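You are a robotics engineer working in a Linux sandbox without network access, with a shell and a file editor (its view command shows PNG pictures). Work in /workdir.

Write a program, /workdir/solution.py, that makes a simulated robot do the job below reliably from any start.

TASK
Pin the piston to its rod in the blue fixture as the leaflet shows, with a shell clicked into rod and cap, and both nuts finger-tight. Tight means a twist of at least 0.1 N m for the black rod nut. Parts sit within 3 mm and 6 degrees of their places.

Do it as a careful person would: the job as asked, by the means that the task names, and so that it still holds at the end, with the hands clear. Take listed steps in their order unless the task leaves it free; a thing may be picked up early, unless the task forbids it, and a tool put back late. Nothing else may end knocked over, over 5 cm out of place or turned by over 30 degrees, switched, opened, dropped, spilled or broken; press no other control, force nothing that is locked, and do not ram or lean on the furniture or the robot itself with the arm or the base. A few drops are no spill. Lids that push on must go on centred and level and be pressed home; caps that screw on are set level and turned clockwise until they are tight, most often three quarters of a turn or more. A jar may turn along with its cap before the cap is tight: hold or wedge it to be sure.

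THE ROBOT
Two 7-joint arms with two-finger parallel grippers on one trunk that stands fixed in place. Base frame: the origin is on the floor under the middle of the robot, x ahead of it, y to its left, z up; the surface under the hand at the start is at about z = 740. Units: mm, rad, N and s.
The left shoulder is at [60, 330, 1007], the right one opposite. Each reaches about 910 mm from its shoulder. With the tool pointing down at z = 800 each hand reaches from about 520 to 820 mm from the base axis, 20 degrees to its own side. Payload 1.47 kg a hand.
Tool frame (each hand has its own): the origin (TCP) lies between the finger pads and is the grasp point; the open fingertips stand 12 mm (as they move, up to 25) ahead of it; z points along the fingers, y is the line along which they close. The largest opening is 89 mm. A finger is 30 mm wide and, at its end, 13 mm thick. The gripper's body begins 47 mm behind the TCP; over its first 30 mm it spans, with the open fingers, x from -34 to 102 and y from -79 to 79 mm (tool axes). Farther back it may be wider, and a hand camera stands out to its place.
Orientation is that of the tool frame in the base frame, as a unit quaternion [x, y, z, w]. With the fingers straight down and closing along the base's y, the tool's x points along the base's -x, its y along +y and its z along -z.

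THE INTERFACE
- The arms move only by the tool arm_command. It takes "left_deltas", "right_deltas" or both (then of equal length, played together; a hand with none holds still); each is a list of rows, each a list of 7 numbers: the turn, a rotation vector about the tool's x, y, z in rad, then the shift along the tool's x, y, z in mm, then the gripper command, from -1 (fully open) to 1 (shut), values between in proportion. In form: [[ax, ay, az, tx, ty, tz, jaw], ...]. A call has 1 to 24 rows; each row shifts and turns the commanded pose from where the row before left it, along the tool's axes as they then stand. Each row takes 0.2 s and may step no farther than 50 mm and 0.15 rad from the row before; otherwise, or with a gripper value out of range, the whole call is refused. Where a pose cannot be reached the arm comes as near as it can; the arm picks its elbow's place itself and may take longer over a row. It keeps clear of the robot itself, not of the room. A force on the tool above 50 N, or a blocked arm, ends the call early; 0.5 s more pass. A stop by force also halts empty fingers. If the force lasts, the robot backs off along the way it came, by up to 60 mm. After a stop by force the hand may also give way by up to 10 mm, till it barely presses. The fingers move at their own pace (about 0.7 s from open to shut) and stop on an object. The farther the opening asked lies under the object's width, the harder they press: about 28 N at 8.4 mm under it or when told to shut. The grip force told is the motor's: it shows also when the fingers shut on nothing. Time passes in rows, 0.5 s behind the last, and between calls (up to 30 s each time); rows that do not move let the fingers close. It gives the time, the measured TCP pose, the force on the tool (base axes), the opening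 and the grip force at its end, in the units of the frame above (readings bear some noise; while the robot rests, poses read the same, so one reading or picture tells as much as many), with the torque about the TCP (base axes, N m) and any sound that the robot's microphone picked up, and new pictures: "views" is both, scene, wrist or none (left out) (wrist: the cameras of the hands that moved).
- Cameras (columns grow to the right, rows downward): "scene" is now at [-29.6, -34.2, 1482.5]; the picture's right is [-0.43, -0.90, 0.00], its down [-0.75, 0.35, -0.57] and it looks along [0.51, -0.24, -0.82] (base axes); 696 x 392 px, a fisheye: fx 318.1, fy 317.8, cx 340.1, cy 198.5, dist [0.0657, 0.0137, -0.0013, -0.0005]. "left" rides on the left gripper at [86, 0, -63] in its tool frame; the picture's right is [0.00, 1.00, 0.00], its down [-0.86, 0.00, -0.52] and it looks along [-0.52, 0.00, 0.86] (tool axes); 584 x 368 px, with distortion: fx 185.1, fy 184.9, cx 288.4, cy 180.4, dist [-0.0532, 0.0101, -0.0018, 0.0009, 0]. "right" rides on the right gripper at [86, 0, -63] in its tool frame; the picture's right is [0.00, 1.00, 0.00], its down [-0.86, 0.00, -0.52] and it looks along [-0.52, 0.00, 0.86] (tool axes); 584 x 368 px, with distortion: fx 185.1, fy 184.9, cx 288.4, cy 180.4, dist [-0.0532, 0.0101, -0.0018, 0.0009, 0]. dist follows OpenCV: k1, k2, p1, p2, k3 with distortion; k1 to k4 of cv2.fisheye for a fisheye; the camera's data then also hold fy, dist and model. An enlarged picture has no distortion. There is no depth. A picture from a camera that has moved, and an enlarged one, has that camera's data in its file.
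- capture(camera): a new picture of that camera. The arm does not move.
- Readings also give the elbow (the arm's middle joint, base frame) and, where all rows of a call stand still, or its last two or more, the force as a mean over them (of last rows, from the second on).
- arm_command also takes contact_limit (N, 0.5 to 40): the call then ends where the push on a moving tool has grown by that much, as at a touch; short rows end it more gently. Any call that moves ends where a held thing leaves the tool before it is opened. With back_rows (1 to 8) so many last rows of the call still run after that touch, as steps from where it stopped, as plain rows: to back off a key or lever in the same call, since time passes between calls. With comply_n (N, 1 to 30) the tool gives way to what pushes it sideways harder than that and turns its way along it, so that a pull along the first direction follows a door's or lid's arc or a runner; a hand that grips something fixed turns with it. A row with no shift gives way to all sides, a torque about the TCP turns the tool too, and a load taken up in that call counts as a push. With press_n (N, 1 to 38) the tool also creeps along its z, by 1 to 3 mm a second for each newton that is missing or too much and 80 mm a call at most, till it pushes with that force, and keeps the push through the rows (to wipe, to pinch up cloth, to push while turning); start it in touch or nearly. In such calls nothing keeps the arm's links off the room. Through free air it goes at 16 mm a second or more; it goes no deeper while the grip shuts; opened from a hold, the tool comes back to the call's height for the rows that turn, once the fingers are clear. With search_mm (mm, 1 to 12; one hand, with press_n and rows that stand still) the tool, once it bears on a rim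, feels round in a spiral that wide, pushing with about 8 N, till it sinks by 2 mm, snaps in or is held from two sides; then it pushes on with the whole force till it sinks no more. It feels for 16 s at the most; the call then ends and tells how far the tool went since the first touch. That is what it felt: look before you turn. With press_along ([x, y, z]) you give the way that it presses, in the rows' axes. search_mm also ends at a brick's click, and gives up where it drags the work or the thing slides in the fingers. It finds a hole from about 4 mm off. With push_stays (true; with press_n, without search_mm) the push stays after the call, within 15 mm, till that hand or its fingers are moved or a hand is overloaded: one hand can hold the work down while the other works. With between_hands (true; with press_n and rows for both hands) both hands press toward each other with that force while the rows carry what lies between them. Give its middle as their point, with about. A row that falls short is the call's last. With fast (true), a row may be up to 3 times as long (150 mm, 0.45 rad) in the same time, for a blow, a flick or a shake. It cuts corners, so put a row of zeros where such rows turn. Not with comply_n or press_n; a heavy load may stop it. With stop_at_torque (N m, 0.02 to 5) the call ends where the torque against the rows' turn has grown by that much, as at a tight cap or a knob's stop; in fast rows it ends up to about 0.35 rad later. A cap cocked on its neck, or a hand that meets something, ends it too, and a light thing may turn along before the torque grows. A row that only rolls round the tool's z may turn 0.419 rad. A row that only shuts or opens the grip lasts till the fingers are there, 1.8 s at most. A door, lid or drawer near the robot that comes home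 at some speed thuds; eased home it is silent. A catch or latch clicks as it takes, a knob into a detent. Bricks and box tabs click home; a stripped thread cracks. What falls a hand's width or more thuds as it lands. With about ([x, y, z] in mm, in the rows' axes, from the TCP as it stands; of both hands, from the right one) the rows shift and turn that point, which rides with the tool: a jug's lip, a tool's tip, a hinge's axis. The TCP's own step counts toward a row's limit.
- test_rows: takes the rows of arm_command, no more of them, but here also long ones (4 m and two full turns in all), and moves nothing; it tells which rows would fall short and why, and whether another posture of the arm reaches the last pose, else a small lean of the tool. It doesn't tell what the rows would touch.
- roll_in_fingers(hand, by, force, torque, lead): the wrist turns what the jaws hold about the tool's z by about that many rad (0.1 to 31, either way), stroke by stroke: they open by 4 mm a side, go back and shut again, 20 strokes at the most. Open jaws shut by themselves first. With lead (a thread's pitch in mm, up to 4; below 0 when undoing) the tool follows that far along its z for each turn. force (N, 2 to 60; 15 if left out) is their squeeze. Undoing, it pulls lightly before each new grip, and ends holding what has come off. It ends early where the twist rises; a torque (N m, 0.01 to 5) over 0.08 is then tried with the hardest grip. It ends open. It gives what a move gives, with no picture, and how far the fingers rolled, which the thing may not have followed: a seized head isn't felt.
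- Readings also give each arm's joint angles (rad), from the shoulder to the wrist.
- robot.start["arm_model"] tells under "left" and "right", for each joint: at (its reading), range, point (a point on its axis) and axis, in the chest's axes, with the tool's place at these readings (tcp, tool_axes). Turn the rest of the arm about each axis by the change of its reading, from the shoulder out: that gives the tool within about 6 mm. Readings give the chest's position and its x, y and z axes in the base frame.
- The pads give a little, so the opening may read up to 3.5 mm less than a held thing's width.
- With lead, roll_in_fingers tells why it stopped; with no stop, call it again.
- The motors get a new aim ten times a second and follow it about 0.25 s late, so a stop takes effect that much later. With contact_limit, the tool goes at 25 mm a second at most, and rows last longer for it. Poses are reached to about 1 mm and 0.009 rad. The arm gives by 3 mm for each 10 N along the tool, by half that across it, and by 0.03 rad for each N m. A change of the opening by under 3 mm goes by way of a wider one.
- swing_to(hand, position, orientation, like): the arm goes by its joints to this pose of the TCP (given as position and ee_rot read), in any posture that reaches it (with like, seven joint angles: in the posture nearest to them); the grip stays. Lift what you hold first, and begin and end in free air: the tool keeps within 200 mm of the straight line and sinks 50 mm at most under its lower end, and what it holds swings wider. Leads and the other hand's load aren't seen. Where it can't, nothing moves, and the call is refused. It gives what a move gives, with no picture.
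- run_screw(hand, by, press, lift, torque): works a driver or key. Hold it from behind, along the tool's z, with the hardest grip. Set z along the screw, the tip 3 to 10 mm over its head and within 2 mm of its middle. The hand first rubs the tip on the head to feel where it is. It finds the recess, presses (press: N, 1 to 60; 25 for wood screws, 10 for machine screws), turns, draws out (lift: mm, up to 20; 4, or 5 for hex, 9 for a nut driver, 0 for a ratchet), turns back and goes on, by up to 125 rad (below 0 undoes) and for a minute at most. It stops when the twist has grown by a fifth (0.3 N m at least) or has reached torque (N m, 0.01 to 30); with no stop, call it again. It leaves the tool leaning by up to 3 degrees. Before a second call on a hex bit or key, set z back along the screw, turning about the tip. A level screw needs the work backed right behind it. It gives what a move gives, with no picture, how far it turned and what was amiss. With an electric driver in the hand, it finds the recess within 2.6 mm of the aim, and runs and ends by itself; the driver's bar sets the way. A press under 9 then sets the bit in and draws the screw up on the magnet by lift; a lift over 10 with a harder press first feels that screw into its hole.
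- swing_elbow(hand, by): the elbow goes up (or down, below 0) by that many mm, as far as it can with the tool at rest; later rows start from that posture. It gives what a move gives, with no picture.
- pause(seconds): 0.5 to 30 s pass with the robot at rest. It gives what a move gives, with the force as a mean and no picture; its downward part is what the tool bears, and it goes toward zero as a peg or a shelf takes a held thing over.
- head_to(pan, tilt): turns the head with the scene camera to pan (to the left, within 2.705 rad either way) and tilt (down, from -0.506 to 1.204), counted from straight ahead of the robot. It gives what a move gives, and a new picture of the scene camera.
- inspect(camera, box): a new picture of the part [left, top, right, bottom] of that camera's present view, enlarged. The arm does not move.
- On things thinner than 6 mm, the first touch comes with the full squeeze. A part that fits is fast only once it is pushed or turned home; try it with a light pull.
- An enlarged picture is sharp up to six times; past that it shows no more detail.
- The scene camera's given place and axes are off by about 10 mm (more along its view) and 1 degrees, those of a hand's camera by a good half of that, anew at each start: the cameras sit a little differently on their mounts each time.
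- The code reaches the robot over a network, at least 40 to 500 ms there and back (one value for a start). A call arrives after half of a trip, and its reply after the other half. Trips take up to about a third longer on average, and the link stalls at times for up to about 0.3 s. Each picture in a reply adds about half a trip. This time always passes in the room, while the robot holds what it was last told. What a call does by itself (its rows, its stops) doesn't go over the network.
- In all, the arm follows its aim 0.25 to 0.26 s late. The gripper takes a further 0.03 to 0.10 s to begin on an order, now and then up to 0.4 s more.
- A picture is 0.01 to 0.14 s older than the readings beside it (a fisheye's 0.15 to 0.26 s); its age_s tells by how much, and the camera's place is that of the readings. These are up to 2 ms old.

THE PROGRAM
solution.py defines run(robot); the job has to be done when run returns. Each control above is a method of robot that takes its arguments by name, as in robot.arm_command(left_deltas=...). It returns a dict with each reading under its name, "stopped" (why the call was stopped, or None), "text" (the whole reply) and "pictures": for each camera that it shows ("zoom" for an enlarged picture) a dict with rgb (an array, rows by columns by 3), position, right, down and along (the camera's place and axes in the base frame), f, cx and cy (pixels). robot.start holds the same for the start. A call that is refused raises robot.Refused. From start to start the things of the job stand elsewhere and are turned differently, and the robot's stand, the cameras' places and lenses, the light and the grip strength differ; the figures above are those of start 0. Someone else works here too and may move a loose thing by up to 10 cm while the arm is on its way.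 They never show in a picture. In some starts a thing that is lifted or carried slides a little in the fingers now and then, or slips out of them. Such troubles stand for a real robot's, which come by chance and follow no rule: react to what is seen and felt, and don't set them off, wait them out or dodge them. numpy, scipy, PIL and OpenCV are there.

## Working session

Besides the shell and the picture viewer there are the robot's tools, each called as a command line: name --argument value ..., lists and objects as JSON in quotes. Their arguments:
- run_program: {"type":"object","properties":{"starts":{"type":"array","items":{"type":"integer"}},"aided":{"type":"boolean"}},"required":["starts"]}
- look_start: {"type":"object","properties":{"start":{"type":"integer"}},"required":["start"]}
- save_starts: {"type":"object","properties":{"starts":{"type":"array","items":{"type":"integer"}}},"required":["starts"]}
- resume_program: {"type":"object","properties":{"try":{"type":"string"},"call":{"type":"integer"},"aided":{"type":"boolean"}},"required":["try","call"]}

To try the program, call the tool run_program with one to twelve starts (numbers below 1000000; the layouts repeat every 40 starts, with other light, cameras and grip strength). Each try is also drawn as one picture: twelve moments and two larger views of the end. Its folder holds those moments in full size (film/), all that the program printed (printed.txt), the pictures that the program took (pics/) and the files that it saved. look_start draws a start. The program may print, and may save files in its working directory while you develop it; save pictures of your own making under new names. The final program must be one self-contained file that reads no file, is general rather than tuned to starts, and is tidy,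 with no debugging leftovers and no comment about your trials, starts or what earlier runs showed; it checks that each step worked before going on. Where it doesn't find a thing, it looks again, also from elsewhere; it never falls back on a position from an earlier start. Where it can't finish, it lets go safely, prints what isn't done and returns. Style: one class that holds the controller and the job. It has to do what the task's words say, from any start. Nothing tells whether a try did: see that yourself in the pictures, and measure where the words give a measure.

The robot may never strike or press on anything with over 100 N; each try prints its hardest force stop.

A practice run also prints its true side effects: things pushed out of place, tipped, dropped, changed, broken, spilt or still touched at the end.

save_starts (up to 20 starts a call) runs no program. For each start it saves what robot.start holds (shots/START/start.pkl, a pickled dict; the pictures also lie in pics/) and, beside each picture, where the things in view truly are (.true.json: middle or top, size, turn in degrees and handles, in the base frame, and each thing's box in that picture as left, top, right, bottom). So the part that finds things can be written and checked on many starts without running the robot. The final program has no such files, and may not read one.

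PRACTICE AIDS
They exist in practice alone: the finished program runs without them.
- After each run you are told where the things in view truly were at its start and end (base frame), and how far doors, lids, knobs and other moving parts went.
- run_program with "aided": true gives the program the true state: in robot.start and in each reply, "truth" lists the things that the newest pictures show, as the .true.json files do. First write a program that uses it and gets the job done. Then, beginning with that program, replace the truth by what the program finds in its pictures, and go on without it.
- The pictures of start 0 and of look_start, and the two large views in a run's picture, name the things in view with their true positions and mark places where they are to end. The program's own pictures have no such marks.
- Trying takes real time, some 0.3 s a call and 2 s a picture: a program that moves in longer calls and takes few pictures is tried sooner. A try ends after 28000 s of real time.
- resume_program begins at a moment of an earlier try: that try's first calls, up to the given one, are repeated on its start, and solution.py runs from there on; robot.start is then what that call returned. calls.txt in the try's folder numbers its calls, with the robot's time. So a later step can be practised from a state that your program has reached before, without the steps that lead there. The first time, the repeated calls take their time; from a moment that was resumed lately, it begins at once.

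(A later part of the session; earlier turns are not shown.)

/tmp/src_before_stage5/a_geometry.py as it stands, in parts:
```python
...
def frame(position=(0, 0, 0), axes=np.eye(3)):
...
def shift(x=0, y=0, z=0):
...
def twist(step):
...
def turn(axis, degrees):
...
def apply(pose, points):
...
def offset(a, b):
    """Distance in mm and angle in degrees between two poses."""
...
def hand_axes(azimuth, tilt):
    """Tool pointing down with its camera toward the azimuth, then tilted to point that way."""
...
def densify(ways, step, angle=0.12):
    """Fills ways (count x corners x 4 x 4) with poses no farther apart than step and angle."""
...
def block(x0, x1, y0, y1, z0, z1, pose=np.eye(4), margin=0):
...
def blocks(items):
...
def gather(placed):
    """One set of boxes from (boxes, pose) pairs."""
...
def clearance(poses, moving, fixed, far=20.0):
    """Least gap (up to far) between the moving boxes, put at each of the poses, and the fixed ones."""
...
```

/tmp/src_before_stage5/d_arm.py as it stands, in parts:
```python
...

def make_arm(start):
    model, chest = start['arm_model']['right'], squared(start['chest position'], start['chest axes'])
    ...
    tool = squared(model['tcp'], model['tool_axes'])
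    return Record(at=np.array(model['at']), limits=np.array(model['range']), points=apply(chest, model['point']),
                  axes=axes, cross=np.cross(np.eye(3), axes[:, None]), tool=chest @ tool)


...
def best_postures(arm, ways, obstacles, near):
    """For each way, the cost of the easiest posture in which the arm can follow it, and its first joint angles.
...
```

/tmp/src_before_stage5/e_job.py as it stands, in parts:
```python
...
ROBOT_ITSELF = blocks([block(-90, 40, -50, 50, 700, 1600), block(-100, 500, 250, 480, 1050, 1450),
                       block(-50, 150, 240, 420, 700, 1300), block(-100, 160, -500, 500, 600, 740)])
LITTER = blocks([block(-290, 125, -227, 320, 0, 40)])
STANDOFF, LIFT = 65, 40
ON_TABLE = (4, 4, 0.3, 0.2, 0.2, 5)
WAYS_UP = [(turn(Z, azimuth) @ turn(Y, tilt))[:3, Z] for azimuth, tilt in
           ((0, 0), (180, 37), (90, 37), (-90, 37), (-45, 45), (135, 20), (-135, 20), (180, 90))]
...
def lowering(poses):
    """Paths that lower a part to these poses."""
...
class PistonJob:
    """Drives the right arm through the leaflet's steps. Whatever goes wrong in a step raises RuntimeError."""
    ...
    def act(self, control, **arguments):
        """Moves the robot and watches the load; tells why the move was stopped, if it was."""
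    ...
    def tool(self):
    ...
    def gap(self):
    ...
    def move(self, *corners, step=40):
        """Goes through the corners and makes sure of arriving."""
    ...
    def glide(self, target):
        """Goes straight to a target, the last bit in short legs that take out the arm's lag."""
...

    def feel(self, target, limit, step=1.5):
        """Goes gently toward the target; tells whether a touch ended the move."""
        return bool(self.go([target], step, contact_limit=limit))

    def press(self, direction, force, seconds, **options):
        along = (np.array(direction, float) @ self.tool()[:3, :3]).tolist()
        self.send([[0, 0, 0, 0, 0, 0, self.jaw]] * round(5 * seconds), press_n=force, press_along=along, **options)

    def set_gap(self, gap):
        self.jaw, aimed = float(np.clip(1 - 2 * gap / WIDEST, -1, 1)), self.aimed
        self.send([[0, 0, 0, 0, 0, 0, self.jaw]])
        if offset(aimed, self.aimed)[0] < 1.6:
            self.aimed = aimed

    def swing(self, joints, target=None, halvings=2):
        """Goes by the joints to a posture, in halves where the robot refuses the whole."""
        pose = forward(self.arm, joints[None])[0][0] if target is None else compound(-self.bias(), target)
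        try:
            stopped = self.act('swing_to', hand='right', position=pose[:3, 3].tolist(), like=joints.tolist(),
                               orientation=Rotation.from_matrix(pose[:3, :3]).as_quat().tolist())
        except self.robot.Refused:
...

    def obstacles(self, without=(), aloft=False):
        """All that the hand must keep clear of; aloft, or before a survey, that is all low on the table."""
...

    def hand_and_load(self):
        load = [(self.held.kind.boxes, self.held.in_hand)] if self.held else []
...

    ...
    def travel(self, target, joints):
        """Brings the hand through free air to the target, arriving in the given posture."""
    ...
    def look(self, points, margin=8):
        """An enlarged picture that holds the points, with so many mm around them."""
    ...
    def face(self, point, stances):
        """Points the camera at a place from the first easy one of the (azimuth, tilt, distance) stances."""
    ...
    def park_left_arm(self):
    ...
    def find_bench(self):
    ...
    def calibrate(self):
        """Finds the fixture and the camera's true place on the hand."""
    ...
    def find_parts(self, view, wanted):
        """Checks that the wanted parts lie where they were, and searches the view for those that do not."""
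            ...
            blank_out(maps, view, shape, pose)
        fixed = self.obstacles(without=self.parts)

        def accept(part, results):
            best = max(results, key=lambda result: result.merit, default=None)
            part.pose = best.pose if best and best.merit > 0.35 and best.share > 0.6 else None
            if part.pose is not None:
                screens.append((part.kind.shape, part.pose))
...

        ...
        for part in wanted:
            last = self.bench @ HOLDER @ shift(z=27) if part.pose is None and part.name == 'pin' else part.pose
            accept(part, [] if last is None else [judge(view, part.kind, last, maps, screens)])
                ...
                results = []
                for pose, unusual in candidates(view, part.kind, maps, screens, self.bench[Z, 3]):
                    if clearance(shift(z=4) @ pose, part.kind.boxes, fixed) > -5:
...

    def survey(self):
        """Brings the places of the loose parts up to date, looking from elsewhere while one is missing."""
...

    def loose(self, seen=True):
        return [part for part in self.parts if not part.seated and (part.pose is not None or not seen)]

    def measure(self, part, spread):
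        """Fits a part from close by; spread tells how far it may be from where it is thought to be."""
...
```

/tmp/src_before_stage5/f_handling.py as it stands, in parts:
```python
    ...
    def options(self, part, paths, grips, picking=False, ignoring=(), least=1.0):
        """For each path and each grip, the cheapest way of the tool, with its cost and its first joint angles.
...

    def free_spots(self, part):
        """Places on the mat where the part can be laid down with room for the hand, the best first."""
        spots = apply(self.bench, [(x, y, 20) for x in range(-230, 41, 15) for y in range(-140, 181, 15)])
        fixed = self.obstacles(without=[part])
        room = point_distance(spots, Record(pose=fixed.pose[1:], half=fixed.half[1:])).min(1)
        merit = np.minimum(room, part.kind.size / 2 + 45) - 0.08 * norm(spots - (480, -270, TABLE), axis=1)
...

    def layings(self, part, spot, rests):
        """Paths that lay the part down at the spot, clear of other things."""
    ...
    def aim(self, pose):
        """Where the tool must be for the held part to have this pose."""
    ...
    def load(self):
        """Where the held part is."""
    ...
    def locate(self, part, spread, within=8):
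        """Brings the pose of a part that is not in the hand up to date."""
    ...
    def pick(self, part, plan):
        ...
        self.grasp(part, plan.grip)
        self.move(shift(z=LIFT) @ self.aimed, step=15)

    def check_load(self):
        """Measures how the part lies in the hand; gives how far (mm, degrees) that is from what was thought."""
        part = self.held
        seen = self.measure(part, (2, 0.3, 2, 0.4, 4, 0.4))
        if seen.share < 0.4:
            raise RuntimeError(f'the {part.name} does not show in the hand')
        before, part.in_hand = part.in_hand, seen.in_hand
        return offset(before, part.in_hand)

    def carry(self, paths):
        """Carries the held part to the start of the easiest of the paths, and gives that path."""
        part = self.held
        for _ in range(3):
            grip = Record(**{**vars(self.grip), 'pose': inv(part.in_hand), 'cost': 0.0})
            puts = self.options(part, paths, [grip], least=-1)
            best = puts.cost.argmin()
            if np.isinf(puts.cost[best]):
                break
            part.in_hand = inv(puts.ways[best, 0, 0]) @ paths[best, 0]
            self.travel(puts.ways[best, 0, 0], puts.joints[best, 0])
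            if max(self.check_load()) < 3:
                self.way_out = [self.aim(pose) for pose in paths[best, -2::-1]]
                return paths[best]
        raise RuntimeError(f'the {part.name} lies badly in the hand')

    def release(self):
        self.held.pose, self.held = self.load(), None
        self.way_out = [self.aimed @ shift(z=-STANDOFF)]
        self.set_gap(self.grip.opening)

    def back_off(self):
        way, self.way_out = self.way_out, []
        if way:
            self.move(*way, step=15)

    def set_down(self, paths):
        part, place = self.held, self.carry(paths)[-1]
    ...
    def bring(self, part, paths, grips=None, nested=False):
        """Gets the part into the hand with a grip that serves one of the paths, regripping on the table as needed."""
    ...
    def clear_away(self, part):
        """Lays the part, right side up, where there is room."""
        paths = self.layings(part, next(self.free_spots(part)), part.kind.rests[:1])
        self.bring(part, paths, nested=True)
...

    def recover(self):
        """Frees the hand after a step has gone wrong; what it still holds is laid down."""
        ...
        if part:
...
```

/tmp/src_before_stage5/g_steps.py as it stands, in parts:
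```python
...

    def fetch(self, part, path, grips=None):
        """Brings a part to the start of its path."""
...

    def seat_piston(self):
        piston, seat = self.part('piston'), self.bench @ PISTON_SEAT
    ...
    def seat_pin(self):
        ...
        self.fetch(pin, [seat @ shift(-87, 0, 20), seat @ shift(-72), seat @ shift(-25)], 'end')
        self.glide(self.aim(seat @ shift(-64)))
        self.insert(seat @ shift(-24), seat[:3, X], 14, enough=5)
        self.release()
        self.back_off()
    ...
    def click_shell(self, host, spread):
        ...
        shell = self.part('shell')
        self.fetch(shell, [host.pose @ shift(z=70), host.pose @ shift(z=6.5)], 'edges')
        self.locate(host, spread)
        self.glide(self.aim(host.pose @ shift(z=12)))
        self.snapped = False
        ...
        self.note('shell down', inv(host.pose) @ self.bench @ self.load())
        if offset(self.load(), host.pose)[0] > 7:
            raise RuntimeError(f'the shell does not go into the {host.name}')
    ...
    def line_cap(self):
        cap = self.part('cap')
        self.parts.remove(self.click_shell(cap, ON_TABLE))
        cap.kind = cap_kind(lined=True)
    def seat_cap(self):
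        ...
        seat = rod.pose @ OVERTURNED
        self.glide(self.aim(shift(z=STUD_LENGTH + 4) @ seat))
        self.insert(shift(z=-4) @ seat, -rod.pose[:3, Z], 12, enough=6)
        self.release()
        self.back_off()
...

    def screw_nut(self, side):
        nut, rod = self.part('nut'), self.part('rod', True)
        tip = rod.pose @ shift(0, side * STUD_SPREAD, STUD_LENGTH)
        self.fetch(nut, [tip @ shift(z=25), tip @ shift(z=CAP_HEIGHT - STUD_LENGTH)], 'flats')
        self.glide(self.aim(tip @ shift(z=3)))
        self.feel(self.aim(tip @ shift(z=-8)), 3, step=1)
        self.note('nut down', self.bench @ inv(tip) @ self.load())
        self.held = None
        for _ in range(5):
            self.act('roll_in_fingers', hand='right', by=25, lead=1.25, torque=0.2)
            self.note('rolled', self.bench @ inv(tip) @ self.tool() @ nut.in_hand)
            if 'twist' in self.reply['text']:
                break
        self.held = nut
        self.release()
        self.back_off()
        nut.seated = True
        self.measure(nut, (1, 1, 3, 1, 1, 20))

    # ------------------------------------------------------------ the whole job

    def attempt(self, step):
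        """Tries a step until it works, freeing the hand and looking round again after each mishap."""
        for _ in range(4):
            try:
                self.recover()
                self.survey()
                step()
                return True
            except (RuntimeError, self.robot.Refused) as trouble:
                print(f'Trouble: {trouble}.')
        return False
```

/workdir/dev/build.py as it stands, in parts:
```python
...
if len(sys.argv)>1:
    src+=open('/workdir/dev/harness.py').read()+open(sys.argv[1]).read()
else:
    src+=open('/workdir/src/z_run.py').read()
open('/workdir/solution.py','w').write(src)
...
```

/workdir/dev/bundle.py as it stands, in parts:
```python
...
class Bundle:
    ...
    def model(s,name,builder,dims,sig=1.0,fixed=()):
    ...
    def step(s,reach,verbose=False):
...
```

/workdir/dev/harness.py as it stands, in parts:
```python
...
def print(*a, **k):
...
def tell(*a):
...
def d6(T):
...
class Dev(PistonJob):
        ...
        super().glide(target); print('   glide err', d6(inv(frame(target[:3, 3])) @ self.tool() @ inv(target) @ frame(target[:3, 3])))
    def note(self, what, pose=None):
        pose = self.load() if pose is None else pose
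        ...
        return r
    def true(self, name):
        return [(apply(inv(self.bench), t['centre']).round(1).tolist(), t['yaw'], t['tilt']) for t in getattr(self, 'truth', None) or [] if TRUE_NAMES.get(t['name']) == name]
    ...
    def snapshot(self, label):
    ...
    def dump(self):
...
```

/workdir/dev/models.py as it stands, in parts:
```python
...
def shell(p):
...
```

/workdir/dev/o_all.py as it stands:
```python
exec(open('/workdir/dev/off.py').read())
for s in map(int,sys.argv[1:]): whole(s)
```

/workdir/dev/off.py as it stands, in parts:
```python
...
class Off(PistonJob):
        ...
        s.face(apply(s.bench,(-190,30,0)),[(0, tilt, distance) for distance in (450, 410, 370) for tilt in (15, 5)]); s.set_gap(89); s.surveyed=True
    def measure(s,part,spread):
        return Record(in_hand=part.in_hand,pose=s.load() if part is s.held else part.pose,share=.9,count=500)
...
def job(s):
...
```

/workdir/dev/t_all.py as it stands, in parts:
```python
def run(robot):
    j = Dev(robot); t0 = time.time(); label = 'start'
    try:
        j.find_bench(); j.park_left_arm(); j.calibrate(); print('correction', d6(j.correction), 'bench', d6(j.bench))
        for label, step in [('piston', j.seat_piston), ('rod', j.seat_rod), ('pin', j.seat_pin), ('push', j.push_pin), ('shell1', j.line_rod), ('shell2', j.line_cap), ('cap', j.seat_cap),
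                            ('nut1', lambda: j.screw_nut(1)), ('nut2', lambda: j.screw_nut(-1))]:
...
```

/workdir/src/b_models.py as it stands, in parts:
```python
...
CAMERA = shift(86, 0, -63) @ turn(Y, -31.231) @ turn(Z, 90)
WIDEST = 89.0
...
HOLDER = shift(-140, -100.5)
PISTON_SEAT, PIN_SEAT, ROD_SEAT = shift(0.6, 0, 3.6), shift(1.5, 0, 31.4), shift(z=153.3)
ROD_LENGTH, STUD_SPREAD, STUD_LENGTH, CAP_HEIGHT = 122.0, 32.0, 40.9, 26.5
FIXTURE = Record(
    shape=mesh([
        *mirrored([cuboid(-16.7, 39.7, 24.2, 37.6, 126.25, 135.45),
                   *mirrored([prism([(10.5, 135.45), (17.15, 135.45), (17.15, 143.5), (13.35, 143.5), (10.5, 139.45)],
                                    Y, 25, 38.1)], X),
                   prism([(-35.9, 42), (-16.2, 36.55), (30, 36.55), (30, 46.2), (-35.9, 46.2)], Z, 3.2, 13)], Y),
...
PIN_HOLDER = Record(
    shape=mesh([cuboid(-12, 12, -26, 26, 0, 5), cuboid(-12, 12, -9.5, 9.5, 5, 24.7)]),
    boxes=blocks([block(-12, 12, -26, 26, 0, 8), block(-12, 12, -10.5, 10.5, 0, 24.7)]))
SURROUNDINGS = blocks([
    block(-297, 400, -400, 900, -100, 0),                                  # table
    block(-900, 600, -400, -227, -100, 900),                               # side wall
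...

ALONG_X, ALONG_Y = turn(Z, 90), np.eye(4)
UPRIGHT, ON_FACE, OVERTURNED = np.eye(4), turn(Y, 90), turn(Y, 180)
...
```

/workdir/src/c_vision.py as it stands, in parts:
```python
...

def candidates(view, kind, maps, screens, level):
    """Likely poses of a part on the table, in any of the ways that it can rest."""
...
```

```bash
cd /workdir && cat > dev/ed.py <<'EOF'
class Ed:
    def __init__(s,p): s.p='/workdir/src/'+p if '/' not in p else p; s.s=open(s.p).read()
    def rep(s,a,b):
        assert s.s.count(a)==1,(s.s.count(a),a); s.s=s.s.replace(a,b); return s
    def cut(s,a,z,b):
        """replace from a up to (not including) z"""
        assert s.s.count(a)==1,(s.s.count(a),a); i=s.s.index(a); j=s.s.index(z,i+1) if z else len(s.s); s.s=s.s[:i]+b+s.s[j:]; return s
    def __enter__(s): return s
    def __exit__(s,t,*a):
        if t is None: open(s.p,'w').write(s.s)
EOF
sed -i 's/,740)/,TABLE)/g' dev/lib.py
python3 - <<'EOF'
exec(open('/workdir/dev/ed.py').read())
with Ed('b_models.py') as e:
    e.rep("shift(0.6, 0, 3.6)","shift(0.8, 0, 3.6)")
    e.rep('''ALONG_X, ALONG_Y = turn''','''def settled(kind, pose, level):
    """The pose set exactly flat on a level surface, if the part rests on that."""
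    up = pose[Z, :3].round()
    if norm(up - pose[Z, :3]) > 0.15 or abs(apply(pose, kind.shape.points)[:, Z].min() - level) > 4:
        return pose
    pose = pose @ twist(np.r_[0, 0, 0, np.cross(up, pose[Z, :3])])
    return shift(z=level - apply(pose, kind.shape.points)[:, Z].min()) @ pose


ALONG_X, ALONG_Y = turn''')
with Ed('d_arm.py') as e:
    e.rep('''    return Record(at=np.array(model['at']), limits=np.array(model['range']), points=apply(chest, model['point']),
                  axes=axes, cross=np.cross(np.eye(3), axes[:, None]), tool=chest @ tool)''',
'''    limits = np.array(model['range'])
    limits[3, 1] = min(limits[3, 1], ELBOW_FOLD)
    return Record(at=np.array(model['at']), limits=limits, points=apply(chest, model['point']), axes=axes,
                  cross=np.cross(np.eye(3), axes[:, None]), tool=chest @ tool)''')
    e.rep('''def make_arm(start):''','''ELBOW_FOLD = 2.97   # folded farther, the forearm comes too near the upper arm


def make_arm(start):''')
with Ed('e_job.py') as e:
    e.cut("    def obstacles(self","    def hand_and_load",'''    def furniture(self):
        return [(SURROUNDINGS, self.bench), (FIXTURE.boxes, self.bench), (PIN_HOLDER.boxes, self.bench @ HOLDER),
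                (ROBOT_ITSELF, np.eye(4))]

    def obstacles(self, without=(), aloft=False):
        """All that the hand must keep clear of; aloft, or before a survey, that is all low on the table."""
        parts = [(part.kind.boxes, part.pose) for part in self.parts
                 if part.pose is not None and part is not self.held and part not in without]
        return gather(self.furniture() + parts + [(LITTER, self.bench)] * (aloft or not self.surveyed))

''')
    e.rep("        fixed = self.obstacles(without=self.parts)\n","        fixed, level = gather(self.furniture()), self.bench[Z, 3]\n")
    e.rep("            part.pose = best.pose if best and best.merit > 0.35 and best.share > 0.6 else None\n",
          "            part.pose = settled(part.kind, best.pose, level) if best and best.merit > 0.35 and best.share > 0.6 else None\n")
    e.rep("maps, screens, self.bench[Z, 3]):","maps, screens, level):")
    e.rep("self.bench @ HOLDER @ shift(z=27)","self.bench @ HOLDER @ shift(z=27.5)")
    e.cut("    def measure(self",None,'''    def measure(self, part, spread, reach=6, angles=(0, -4, 4, -9, 9), depths=(0,)):
        """Fits a part from close by; spread tells how far it may be from where it is thought to be.

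        A held part is also tried turned in the fingers by the angles, and farther from the camera by the depths.
        """
        held, shape = part is self.held, part.kind.shape
        view = self.look(apply(self.load() if held else part.pose, shape.points), margin=reach + 2)
        screens, plane = self.screens(view, without=[part]), None if held else np.eye(3)[Z]
        poses = [view.tool @ frame(depth * CAMERA[:3, Z]) @ turn(Y, angle) @ part.in_hand
                 for depth in depths for angle in angles] if held else [part.pose]
        slid = sorted((slide(view, shape, pose, reach, screens, plane) for pose in poses), key=lambda found: -found[1])
        result = max((fit([view], shape, start, spread, lambda _: screens, view.tool if held else None,
                          reaches=(2.5, 1.6, 1, 0.6, 0.4)) for start in [poses[0], *(pose for pose, _ in slid[:6])]),
                     key=lambda result: result.share)
        result.in_hand = inv(view.tool) @ result.pose
        return result
''')
    e.rep("ON_TABLE = (4, 4, 0.3, 0.2, 0.2, 5)\n","ON_TABLE, IN_HAND = (4, 4, 0.3, 0.2, 0.2, 5), (2, 0.3, 2, 0.4, 4, 0.4)\n")
    e.rep("LITTER = blocks([block(-290, 125, -227, 320, 0, 40)])\n","LITTER = blocks([block(-290, 125, -227, 320, 0, 40)])\nLANE = blocks([block(-200, 0, -45, 45, 0, 40)])\n")
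with Ed('f_handling.py') as e:
    e.rep('''    def free_spots(self, part):
        """Places on the mat where the part can be laid down with room for the hand, the best first."""''',
'''    def free_spots(self, part, for_long=False):
        """Places on the mat where the part can be laid down with room for the hand, the best first."""''')
    e.rep("        fixed = self.obstacles(without=[part])\n        room = point","        fixed = gather([(self.obstacles(without=[part]), np.eye(4))] + [(LANE, self.bench)] * for_long)\n        room = point")
    e.rep("        self.move(shift(z=LIFT) @ self.aimed, step=15)\n","        self.move(shift(z=LIFT) @ self.aimed, step=15)\n        self.check_load()\n")
    e.cut("    def check_load(self","    def release(self",'''    def check_load(self):
        """Measures how the part lies in the hand; gives how far (mm, degrees) that is from what was thought."""
        part, before = self.held, self.held.in_hand
        seen = self.measure(part, IN_HAND)
        if seen.share < 0.65:
            part.in_hand = self.measure(part, (5, 1, 5, 1, 8, 1), 40, range(-90, 91, 10), range(-16, 41, 8)).in_hand
            seen = max(seen, self.measure(part, IN_HAND), key=lambda result: result.share)
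        part.in_hand = seen.in_hand if seen.share > 0.5 else before
        if seen.share <= 0.5:
            raise RuntimeError(f'the {part.name} does not show in the hand')
        return offset(before, part.in_hand)

    def carry(self, paths):
        """Carries the held part to the start of the easiest of the paths, and gives that path."""
        part = self.held
        for _ in range(3):
            grip = Record(**{**vars(self.grip), 'pose': inv(part.in_hand), 'cost': 0.0})
            puts = self.options(part, paths, [grip], least=-1)
            best = puts.cost.argmin()
            if np.isinf(puts.cost[best]):
                break
            part.in_hand = inv(puts.ways[best, 0, 0]) @ paths[best, 0]
            self.travel(puts.ways[best, 0, 0], puts.joints[best, 0])
            if max(self.check_load()) < 3:
                self.way_out = [self.aim(pose) for pose in paths[best, -2::-1]]
                return paths[best]
        raise RuntimeError(f'the {part.name} lies badly in the hand')

    def check_grip(self):
        """Makes sure that the held part has not slid so far that it could not be worked with."""
        holds = self.held.kind.symmetry @ self.grip.pose
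        distance, angle = min((offset(inv(self.held.in_hand), hold) for hold in holds), key=sum)
        if distance > 7 or angle > 35:
            raise RuntimeError(f'the {self.held.name} has slid in the fingers')

''')
    e.rep("next(self.free_spots(part)), part.kind.rests[:1])","next(self.free_spots(part, for_long=True)), part.kind.rests[:1])")
    e.cut("    def recover(self",None,'''    def set_down_by_touch(self):
        """Lowers a part whose pose in the hand is not known onto a free spot, and lets go where it touches."""
        part, spot = self.held, next(self.free_spots(self.held))
        poses = np.array([shift(z=part.kind.size + 40) @ spot @ hand_axes(azimuth, tilt)
                          for azimuth in range(0, 360, 30) for tilt in (0, 20)])
        ways = np.stack([poses, shift(z=-part.kind.size) @ poses], 1)
        cost, joints = best_postures(self.arm, ways, self.obstacles(), self.joints())
        above = poses[cost.argmin()]
        self.travel(above, joints[cost.argmin()])
        self.feel(shift(z=-part.kind.size - 12) @ above, 3, step=4)
        self.release()
        part.pose, self.surveyed, self.way_out = None, False, [above]
        self.back_off()

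    def recover(self):
        """Frees the hand after a step has gone wrong; what it still holds is laid down."""
        part, self.held = self.held, None
        if part:
            self.set_gap(0)
            if self.gap() > self.grip.width - 4.5:
                self.held = part
            else:
                part.pose, self.surveyed = None, False
        self.back_off()
        if self.held:
            try:
                self.check_load()
                spots = self.free_spots(part)
                self.set_down(np.concatenate([self.layings(part, spot, part.kind.rests) for spot in spots]))
            except RuntimeError:
                if not self.held or self.gap() < self.grip.width - 4.5:
                    raise
                self.back_off()
                self.set_down_by_touch()
''')
with Ed('g_steps.py') as e:
    e.cut("    def fetch(self","    def seat_piston",'''    def fetch(self, part, path, grips=None, host=None):
        """Clears a path of loose things and brings the part to its start."""
        paths = np.array([path])
        for other in self.loose():
            boxes = gather([(other.kind.boxes, other.pose)])
            if other not in (part, host) and clearance(densify(paths, 15), part.kind.boxes, boxes).min() < 8:
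                self.clear_away(other)
        self.bring(part, paths, grips)
        self.check_grip()
        self.carry(paths)
        self.check_grip()

    def insert(self, pose, along, mouth, enough):
        """Slides the held part along a direction to within enough of a pose.

        Where it meets the rim at the mouth, so far before that pose, it is tried again a little aside.
        """
        def left():
            return (pose - self.load())[:3, 3] @ along

        for aside in ((0, 0), (1.4, 0), (-1.4, 0), (0, 1.4), (0, -1.4), (1.6, 1.6), (1.6, -1.6), (-1.6, 1.6), (-1.6, -1.6)):
            target = frame(aside[0] * np.cross(along, pose[:3, Y]) + aside[1] * pose[:3, Y]) @ pose
            self.glide(self.aim(frame(-(mouth + 4) * along) @ target))
            if self.feel(self.aim(target), 5) and enough < left() < mouth - 4:
                self.feel(self.aim(target), 12)
            if left() < enough:
                return
            self.move(frame((left() - mouth - 4) * along) @ self.aimed, step=5)
            self.check_load()
            self.check_grip()
        raise RuntimeError(f'the {self.held.name} does not go in')

''')
    import re
    e.s=re.sub(r" *self\.note\(.*\n","",e.s)
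    e.rep('''        self.glide(self.aim(seat @ shift(-64)))
        self.insert(seat @ shift(-24), seat[:3, X], 14, enough=5)
''','''        self.move(self.aim(seat @ shift(-72)), step=15)
        self.insert(seat @ shift(-24), seat[:3, X], mouth=34, enough=5)
''')
    e.rep('''        self.glide(self.aim(shift(z=STUD_LENGTH + 4) @ seat))
        self.insert(shift(z=-4) @ seat, -rod.pose[:3, Z], 12, enough=6)
''','''        self.insert(shift(z=-4) @ seat, -rod.pose[:3, Z], mouth=STUD_LENGTH + 4, enough=6.5)
''')
    e.rep("host.pose @ shift(z=6.5)], 'edges')","host.pose @ shift(z=6.5)], 'edges', host)")
    e.rep("host.pose)[0] > 7:","host.pose)[0] > 12:")
    e.rep("self.glide(self.aim(host.pose @ shift(z=12)))","self.glide(self.aim(host.pose @ shift(z=15)))")
    e.rep('''        cap = self.part('cap')
        self.parts.remove(''','''        cap, shell = self.part('cap'), self.part('shell')
        edges = [grip for grip in shell.kind.grips if grip.name == 'edges']
        if cap.pose[Z, Z] < 0.9 or self.options(shell, lowering(shift(z=6.5) @ cap.pose[None]), edges).cost.min() > 12:
            self.clear_away(cap)
            self.survey()
        self.parts.remove(''')
    e.cut("    def screw_nut",None,'''    def screw_nut(self, side):
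        nut, rod = self.part('nut'), self.part('rod', True)
        tip = rod.pose @ shift(0, side * STUD_SPREAD, STUD_LENGTH)
        self.fetch(nut, [tip @ shift(z=25), tip @ shift(z=CAP_HEIGHT - STUD_LENGTH)], 'flats')
        self.locate(rod, (0.7, 0.7, 0.3, 0.3, 0.3, 0.5))
        tip = rod.pose @ shift(0, side * STUD_SPREAD, STUD_LENGTH)
        self.glide(self.aim(tip @ shift(z=3)))
        self.feel(self.aim(tip @ shift(z=-8)), 3, step=1)
        self.held = None
        for _ in range(5):
            self.act('roll_in_fingers', hand='right', by=25, lead=1.25, torque=0.2)
            if 'twist' in self.reply['text']:
                break
        self.held = nut
        self.release()
        self.back_off()
        nut.seated = True
        self.measure(nut, (1, 1, 3, 1, 1, 20))
''')
open('/workdir/src/h_whole.py','w').write('''
    # ------------------------------------------------------------ the whole job

    def get_ready(self):
        self.find_bench()
        self.park_left_arm()
        self.calibrate()

    def attempt(self, step):
        """Tries a step until it works, freeing the hand and looking round again after each mishap."""
        for _ in range(TRIES):
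            try:
                if step != self.get_ready:
                    self.recover()
                    self.survey()
                step()
                return True
            except (RuntimeError, self.robot.Refused) as trouble:
                print(f'Trouble: {trouble}.')
        return False

    def stand_clear(self):
        """Lets go of what is still held and lifts the hand well away from the work."""
        for _ in range(3):
            try:
                self.recover()
                self.overlook(*LOOKOUTS[0])
                return
            except (RuntimeError, self.robot.Refused) as trouble:
                print(f'Trouble: {trouble}.')
        self.held = None
        self.set_gap(WIDEST)

    def work(self):
        steps = {'finding the fixture': self.get_ready, 'seating the piston': self.seat_piston,
                 'hanging the rod': self.seat_rod, 'setting the pin in': self.seat_pin,
                 'pushing the pin home': self.push_pin, "clicking in the rod's shell": self.line_rod,
                 "clicking in the cap's shell": self.line_cap, 'fitting the cap': self.seat_cap,
                 'tightening the left nut': lambda: self.screw_nut(1),
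                 'tightening the right nut': lambda: self.screw_nut(-1)}
        left = list(steps)
        while left and self.attempt(steps[left[0]]):
            left.pop(0)
        if self.bench is not None:
            self.stand_clear()
        print(f"Not done: {', '.join(left)}." if left else 'The job is done.')
''')
open('/workdir/src/z_run.py','w').write('''

def run(robot):
    PistonJob(robot).work()
''')
with Ed('e_job.py') as e:
    e.rep("STANDOFF, LIFT = 65, 40\n","STANDOFF, LIFT, TRIES = 65, 40, 10\nLOOKOUTS = (-190, 30), (-150, -110), (-150, 150), (-250, 0)\n")
    e.cut("    def survey(self","    def loose(",'''    def overlook(self, x, y):
        stances = [(0, tilt, distance) for distance in (450, 410, 370) for tilt in (15, 5)]
        return self.face(apply(self.bench, (x, y, 0)), stances)

    def survey(self):
        """Brings the places of the loose parts up to date, looking from elsewhere while one is missing."""
        wanted = self.loose(seen=False)
        for lookout in LOOKOUTS:
            if wanted and self.overlook(*lookout):
                self.set_gap(WIDEST)
                views = [self.look(apply(self.bench, [(a, b, 0) for a in xs for b in ys]), margin=0)
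                         for xs in ((-290, -60), (-110, 125)) for ys in ((-215, 80), (20, 320))]
                self.find_parts(join_views(views), wanted)
                wanted = [part for part in wanted if part.pose is None]
        self.surveyed = True

''')
with Ed('/workdir/dev/harness.py') as e:
    e.cut("    def note(self","    def true(",'''    def feel(self, target, limit, step=1.5):
        r = super().feel(target, limit, step)
        if self.held and (r or step < 4): print('>> felt', r, self.held.name, d6(inv(self.bench) @ self.load()))
        return r
    def measure(self, part, spread, *a):
        self.tag = ('wide ' if a else 'hand ' if part is self.held else 'see ') + part.name
        pose = self.load() if part is self.held else part.pose
        r = super().measure(part, spread, *a)
        ref = self.tool() if part is self.held else frame(pose[:3, 3], self.bench[:3, :3])
        self.log[-1]['fit'] = r.pose; self.log[-1]['part'] = [i for i, p in enumerate(self.parts) if p is part][0]
        print(f'>> {self.tag} share {r.share:.2f} n{r.count} change', d6(inv(ref) @ r.pose @ inv(pose) @ ref), 'at', d6(inv(self.bench) @ r.pose), self.true(part.name))
        return r
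    def attempt(self, step):
        label = getattr(step, '__name__', '').strip('<>') + str(sum(p.seated for p in self.parts))
        if self.bench is not None: self.snapshot(label)
        r = super().attempt(step)
        if step == self.get_ready: print('correction', d6(self.correction), 'bench', d6(self.bench))
        if not r: tell('gave up', label)
        return r
''')
open('/workdir/dev/t_all.py','w').write('''TRIES = 5
def run(robot):
    j = Dev(robot); t0 = time.time()
    try: j.work()
    except Exception as e:
        print(traceback.format_exc()); tell(repr(e))
    j.dump(); print('wall', time.time() - t0, 'cpu', time.process_time())
''')
with Ed('/workdir/dev/off.py') as e:
    e.rep("def measure(s,part,spread):","def measure(s,part,spread,*a):")
EOF
python3 dev/build.py dev/t_all.py; (python3 dev/o_all.py $(seq 0 19) > /tmp/o1.txt 2>&1 &); timeout 570 python3 dev/o_all.py $(seq 20 39) > /tmp/o2.txt 2>&1; cat /tmp/o1.txt /tmp/o2.txt | grep FAIL | cut -c1-400; cat /tmp/o1.txt /tmp/o2.txt | wc -l
```

```text
1873 lines
1  |piston 7sk:t40a-99D>t40a-0D D1 |rod 12en:t20a-166U>t70a-0D |pin 6en:t20a180D>t20a-0D D0 D0 D2 |push |shell1 2ed:t0a58U>t0a-90U |shell2 FAIL RuntimeError('the cap cannot be gripped as it must be') 14s n116
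32  |piston 10sk:t40a-35D>t40a0D FAIL RuntimeError('the piston lies badly in the hand') 1s n15
36  |piston 2sk:t50a-53D>t50a0D D1 |rod 5en:t0a158U>t90a0D D2 |pin d1 5en:t20a180D>t20a-0D D2 |push |shell1 1ed:t0a99U>t0a-90U |shell2 1ed:t0a76U>t0a79U |cap 14:t0a79U>L 9:t60a-120U>L 4:t0a30U>t90a0D D2 |nut1 d1 7fl:t0a-179U>t0a0U |nut2 FAIL RuntimeError('the nut is not to be seen') 26s n223
37  |piston 6sk:t50a-13D>t50a0D |rod 11:t20a-6D>L 6en:t0a180U>t90a0U D1 |pin d1 5en:t20a180D>t20a-0D D2 |push |shell1 1ed:t0a95U>t0a90U |shell2 1ed:t0a94U>t0a58U |cap 11:t60a-32U>L 5:t0a120U>t90a-0D D2 |nut1 d2 6fl:t0a-153U>t0a0U |nut2 5fl:t0a-171U>t0a0U FAIL RuntimeError('no clear way leads there') 33s n234
36
```

```bash
cd /workdir && sleep 45; cut -d' ' -f1 /tmp/o1.txt /tmp/o2.txt | tr '\n' ' '; cat /tmp/o1.txt | grep FAIL | cut -c1-300; cat > /tmp/a.py <<'EOF'
exec(open('/workdir/dev/off.py').read())
for s in range(40):
    j=job(s); print(s,j.bench[:2,3].round(),' '.join(f"{p.name[:3]}{tuple(apply(inv(j.bench)@p.pose,p.kind.middle)[:2].round().astype(int).tolist())}".replace(' ','') for p in j.parts if p.name!='pin'))
EOF
python3 /tmp/a.py
```

```text
0 1 2 3 4 5 6 7 8 9 10 11 12 13 14 15 16 17 18 19 20 21 22 23 24 25 26 27 28 29 30 31 32 33 34 35 36 37 1  |piston 7sk:t40a-99D>t40a-0D D1 |rod 12en:t20a-166U>t70a-0D |pin 6en:t20a180D>t20a-0D D0 D0 D2 |push |shell1 2ed:t0a58U>t0a-90U |shell2 FAIL RuntimeError('the cap cannot be gripped as it must be') 14s n116
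0 [ 550. -270.] pis(-212,-32) rod(-56,200) cap(-172,94) she(-189,196) she(-234,162) nut(-257,88) nut(-62,112)
1 [ 550. -270.] pis(-154,16) rod(-66,200) cap(67,78) she(-204,194) she(-217,120) nut(-64,84) nut(-217,-160)
2 [ 600. -320.] pis(-97,6) rod(-6,148) cap(-176,150) she(-228,216) she(-208,0) nut(-154,240) nut(-245,-160)
3 [ 600. -322.] pis(-143,-2) rod(-28,188) cap(-159,110) she(-220,166) she(-219,48) nut(-270,64) nut(-229,-72)
4 [ 550. -272.] pis(-251,-70) rod(-9,127) cap(-78,224) she(-188,106) she(-208,170) nut(-132,26) nut(-202,42)
5 [ 550. -272.] pis(-137,-14) rod(-7,170) cap(-153,114) she(-257,190) she(-215,54) nut(14,-122) nut(-137,230)
6 [ 650. -270.] pis(-96,32) rod(27,174) cap(-154,206) she(-153,124) she(-235,-32) nut(-210,-90) nut(-223,-164)
7 [ 650. -272.] pis(-238,-114) rod(-26,182) cap(-136,32) she(-217,240) she(-221,64) nut(-203,142) nut(-85,-72)
8 [ 600. -322.] pis(-131,20) rod(15,196) cap(-87,94) she(-242,204) she(-214,92) nut(-125,-170) nut(-149,198)
9 [ 650. -320.] pis(-122,14) rod(30,134) cap(-232,-108) she(-215,226) she(-243,90) nut(-154,206) nut(-46,238)
10 [ 700. -272.] pis(-173,62) rod(27,162) cap(-181,158) she(-250,162) she(-222,-28) nut(-203,-102) nut(-30,-90)
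11 [ 650. -372.] pis(-173,10) rod(-22,166) cap(-21,262) she(-271,164) she(-236,160) nut(-3,-126) nut(-210,112)
12 [ 550. -272.] pis(-123,-190) rod(15,130) cap(-161,222) she(-254,228) she(-173,-12) nut(-144,62) nut(-190,130)
13 [ 550. -272.] pis(-125,6) rod(3,182) cap(-137,188) she(-230,188) she(-211,110) nut(-153,104) nut(-215,-82)
14 [ 600. -422.] pis(-3,-184) rod(-49,156) cap(-164,8) she(-211,170) she(-113,6) nut(-191,250) nut(-76,56)
15 [ 650. -372.] pis(-139,-2) rod(-51,148) cap(-219,-130) she(-182,178) she(-239,50) nut(-245,104) nut(-59,-166)
16 [ 550. -270.] pis(-235,-140) rod(-30,178) cap(-139,12) she(-172,202) she(-252,-36) nut(-62,-142) nut(-234,80)
17 [ 650. -270.] pis(-138,12) rod(-56,174) cap(-238,2) she(-226,164) she(-218,102) nut(49,-114) nut(-103,-146)
18 [ 650. -272.] pis(-138,-12) rod(1,158) cap(4,-116) she(-180,110) she(-253,172) nut(-81,60) nut(-20,264)
19 [ 650. -372.] pis(-242,-138) rod(-17,194) cap(-177,226) she(-151,146) she(-264,98) nut(-69,66) nut(-270,174)
20 [ 650. -272.] pis(-143,36) rod(27,194) cap(-195,168) she(-259,226) she(-234,78) nut(15,292) nut(65,74)
21 [ 550. -270.] pis(-153,-26) rod(-57,168) cap(-79,88) she(-200,66) she(-257,8) nut(-71,-118) nut(-245,148)
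22 [ 600. -272.] pis(-162,2) rod(-96,157) cap(-23,274) she(-275,108) she(-224,114) nut(13,74) nut(-237,-122)
23 [ 650. -322.] pis(-205,-164) rod(-2,152) cap(-152,100) she(-253,230) she(-205,48) nut(-237,170) nut(-264,-96)
24 [ 550. -270.] pis(-225,-118) rod(-54,194) cap(-180,70) she(-233,220) she(-128,-48) nut(-99,58) nut(75,134)
25 [ 650. -272.] pis(-182,-22) rod(-21,102) cap(-7,252) she(-172,164) she(-232,180) nut(-177,106) nut(-16,-132)
26 [ 650. -272.] pis(-163,6) rod(2,200) cap(-200,220) she(-158,210) she(-215,108) nut(-129,160) nut(-86,-130)
27 [ 650. -270.] pis(-129,24) rod(-69,190) cap(65,-142) she(-229,206) she(-269,136) nut(-209,-110) nut(-107,-178)
28 [ 650. -272.] pis(-111,56) rod(21,188) cap(-233,-62) she(-112,230) she(-240,118) nut(-111,178) nut(-66,-168)
29 [ 650. -322.] pis(-129,-8) rod(13,120) cap(-158,178) she(-238,208) she(-247,122) nut(-184,106) nut(-24,-140)
30 [ 600. -422.] pis(-232,-146) rod(-112,170) cap(-181,14) she(-270,166) she(-240,-18) nut(-251,240) nut(85,84)
31 [ 650. -322.] pis(-167,126) rod(7,112) cap(17,214) she(-126,48) she(-222,202) nut(-83,-138) nut(-273,192)
32 [ 550. -372.] pis(-150,4) rod(-18,184) cap(-132,-168) she(-202,184) she(-256,166) nut(-229,-158) nut(-169,124)
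33 [ 600. -322.] pis(-155,0) rod(-108,158) cap(-228,-128) she(-132,242) she(-255,114) nut(-236,56) nut(-84,-128)
34 [ 650. -370.] pis(-236,-22) rod(11,127) cap(0,226) she(-233,170) she(-180,144) nut(-143,194) nut(-245,74)
35 [ 650. -270.] pis(-86,56) rod(-15,164) cap(-63,240) she(-152,178) she(-162,-30) nut(-66,-112) nut(-223,74)
36 [ 700. -272.] pis(-186,0) rod(-8,166) cap(-176,220) she(-205,98) she(-153,136) nut(-85,-48)
37 [ 650. -272.] pis(-165,-12) rod(-5,114) cap(-153,110) she(-135,228) she(-240,120) nut(59,192) nut(42,-134)
38 [ 700. -272.] pis(-239,-162) rod(-38,172) cap(-248,256) she(-247,160) she(-170,-32) nut(-221,-58) nut(-232,6)
39 [ 600. -320.] pis(-132,52) rod(-43,186) cap(-258,0) she(-203,226) she(-231,150) nut(-19,-144) nut(-201,-40)
```

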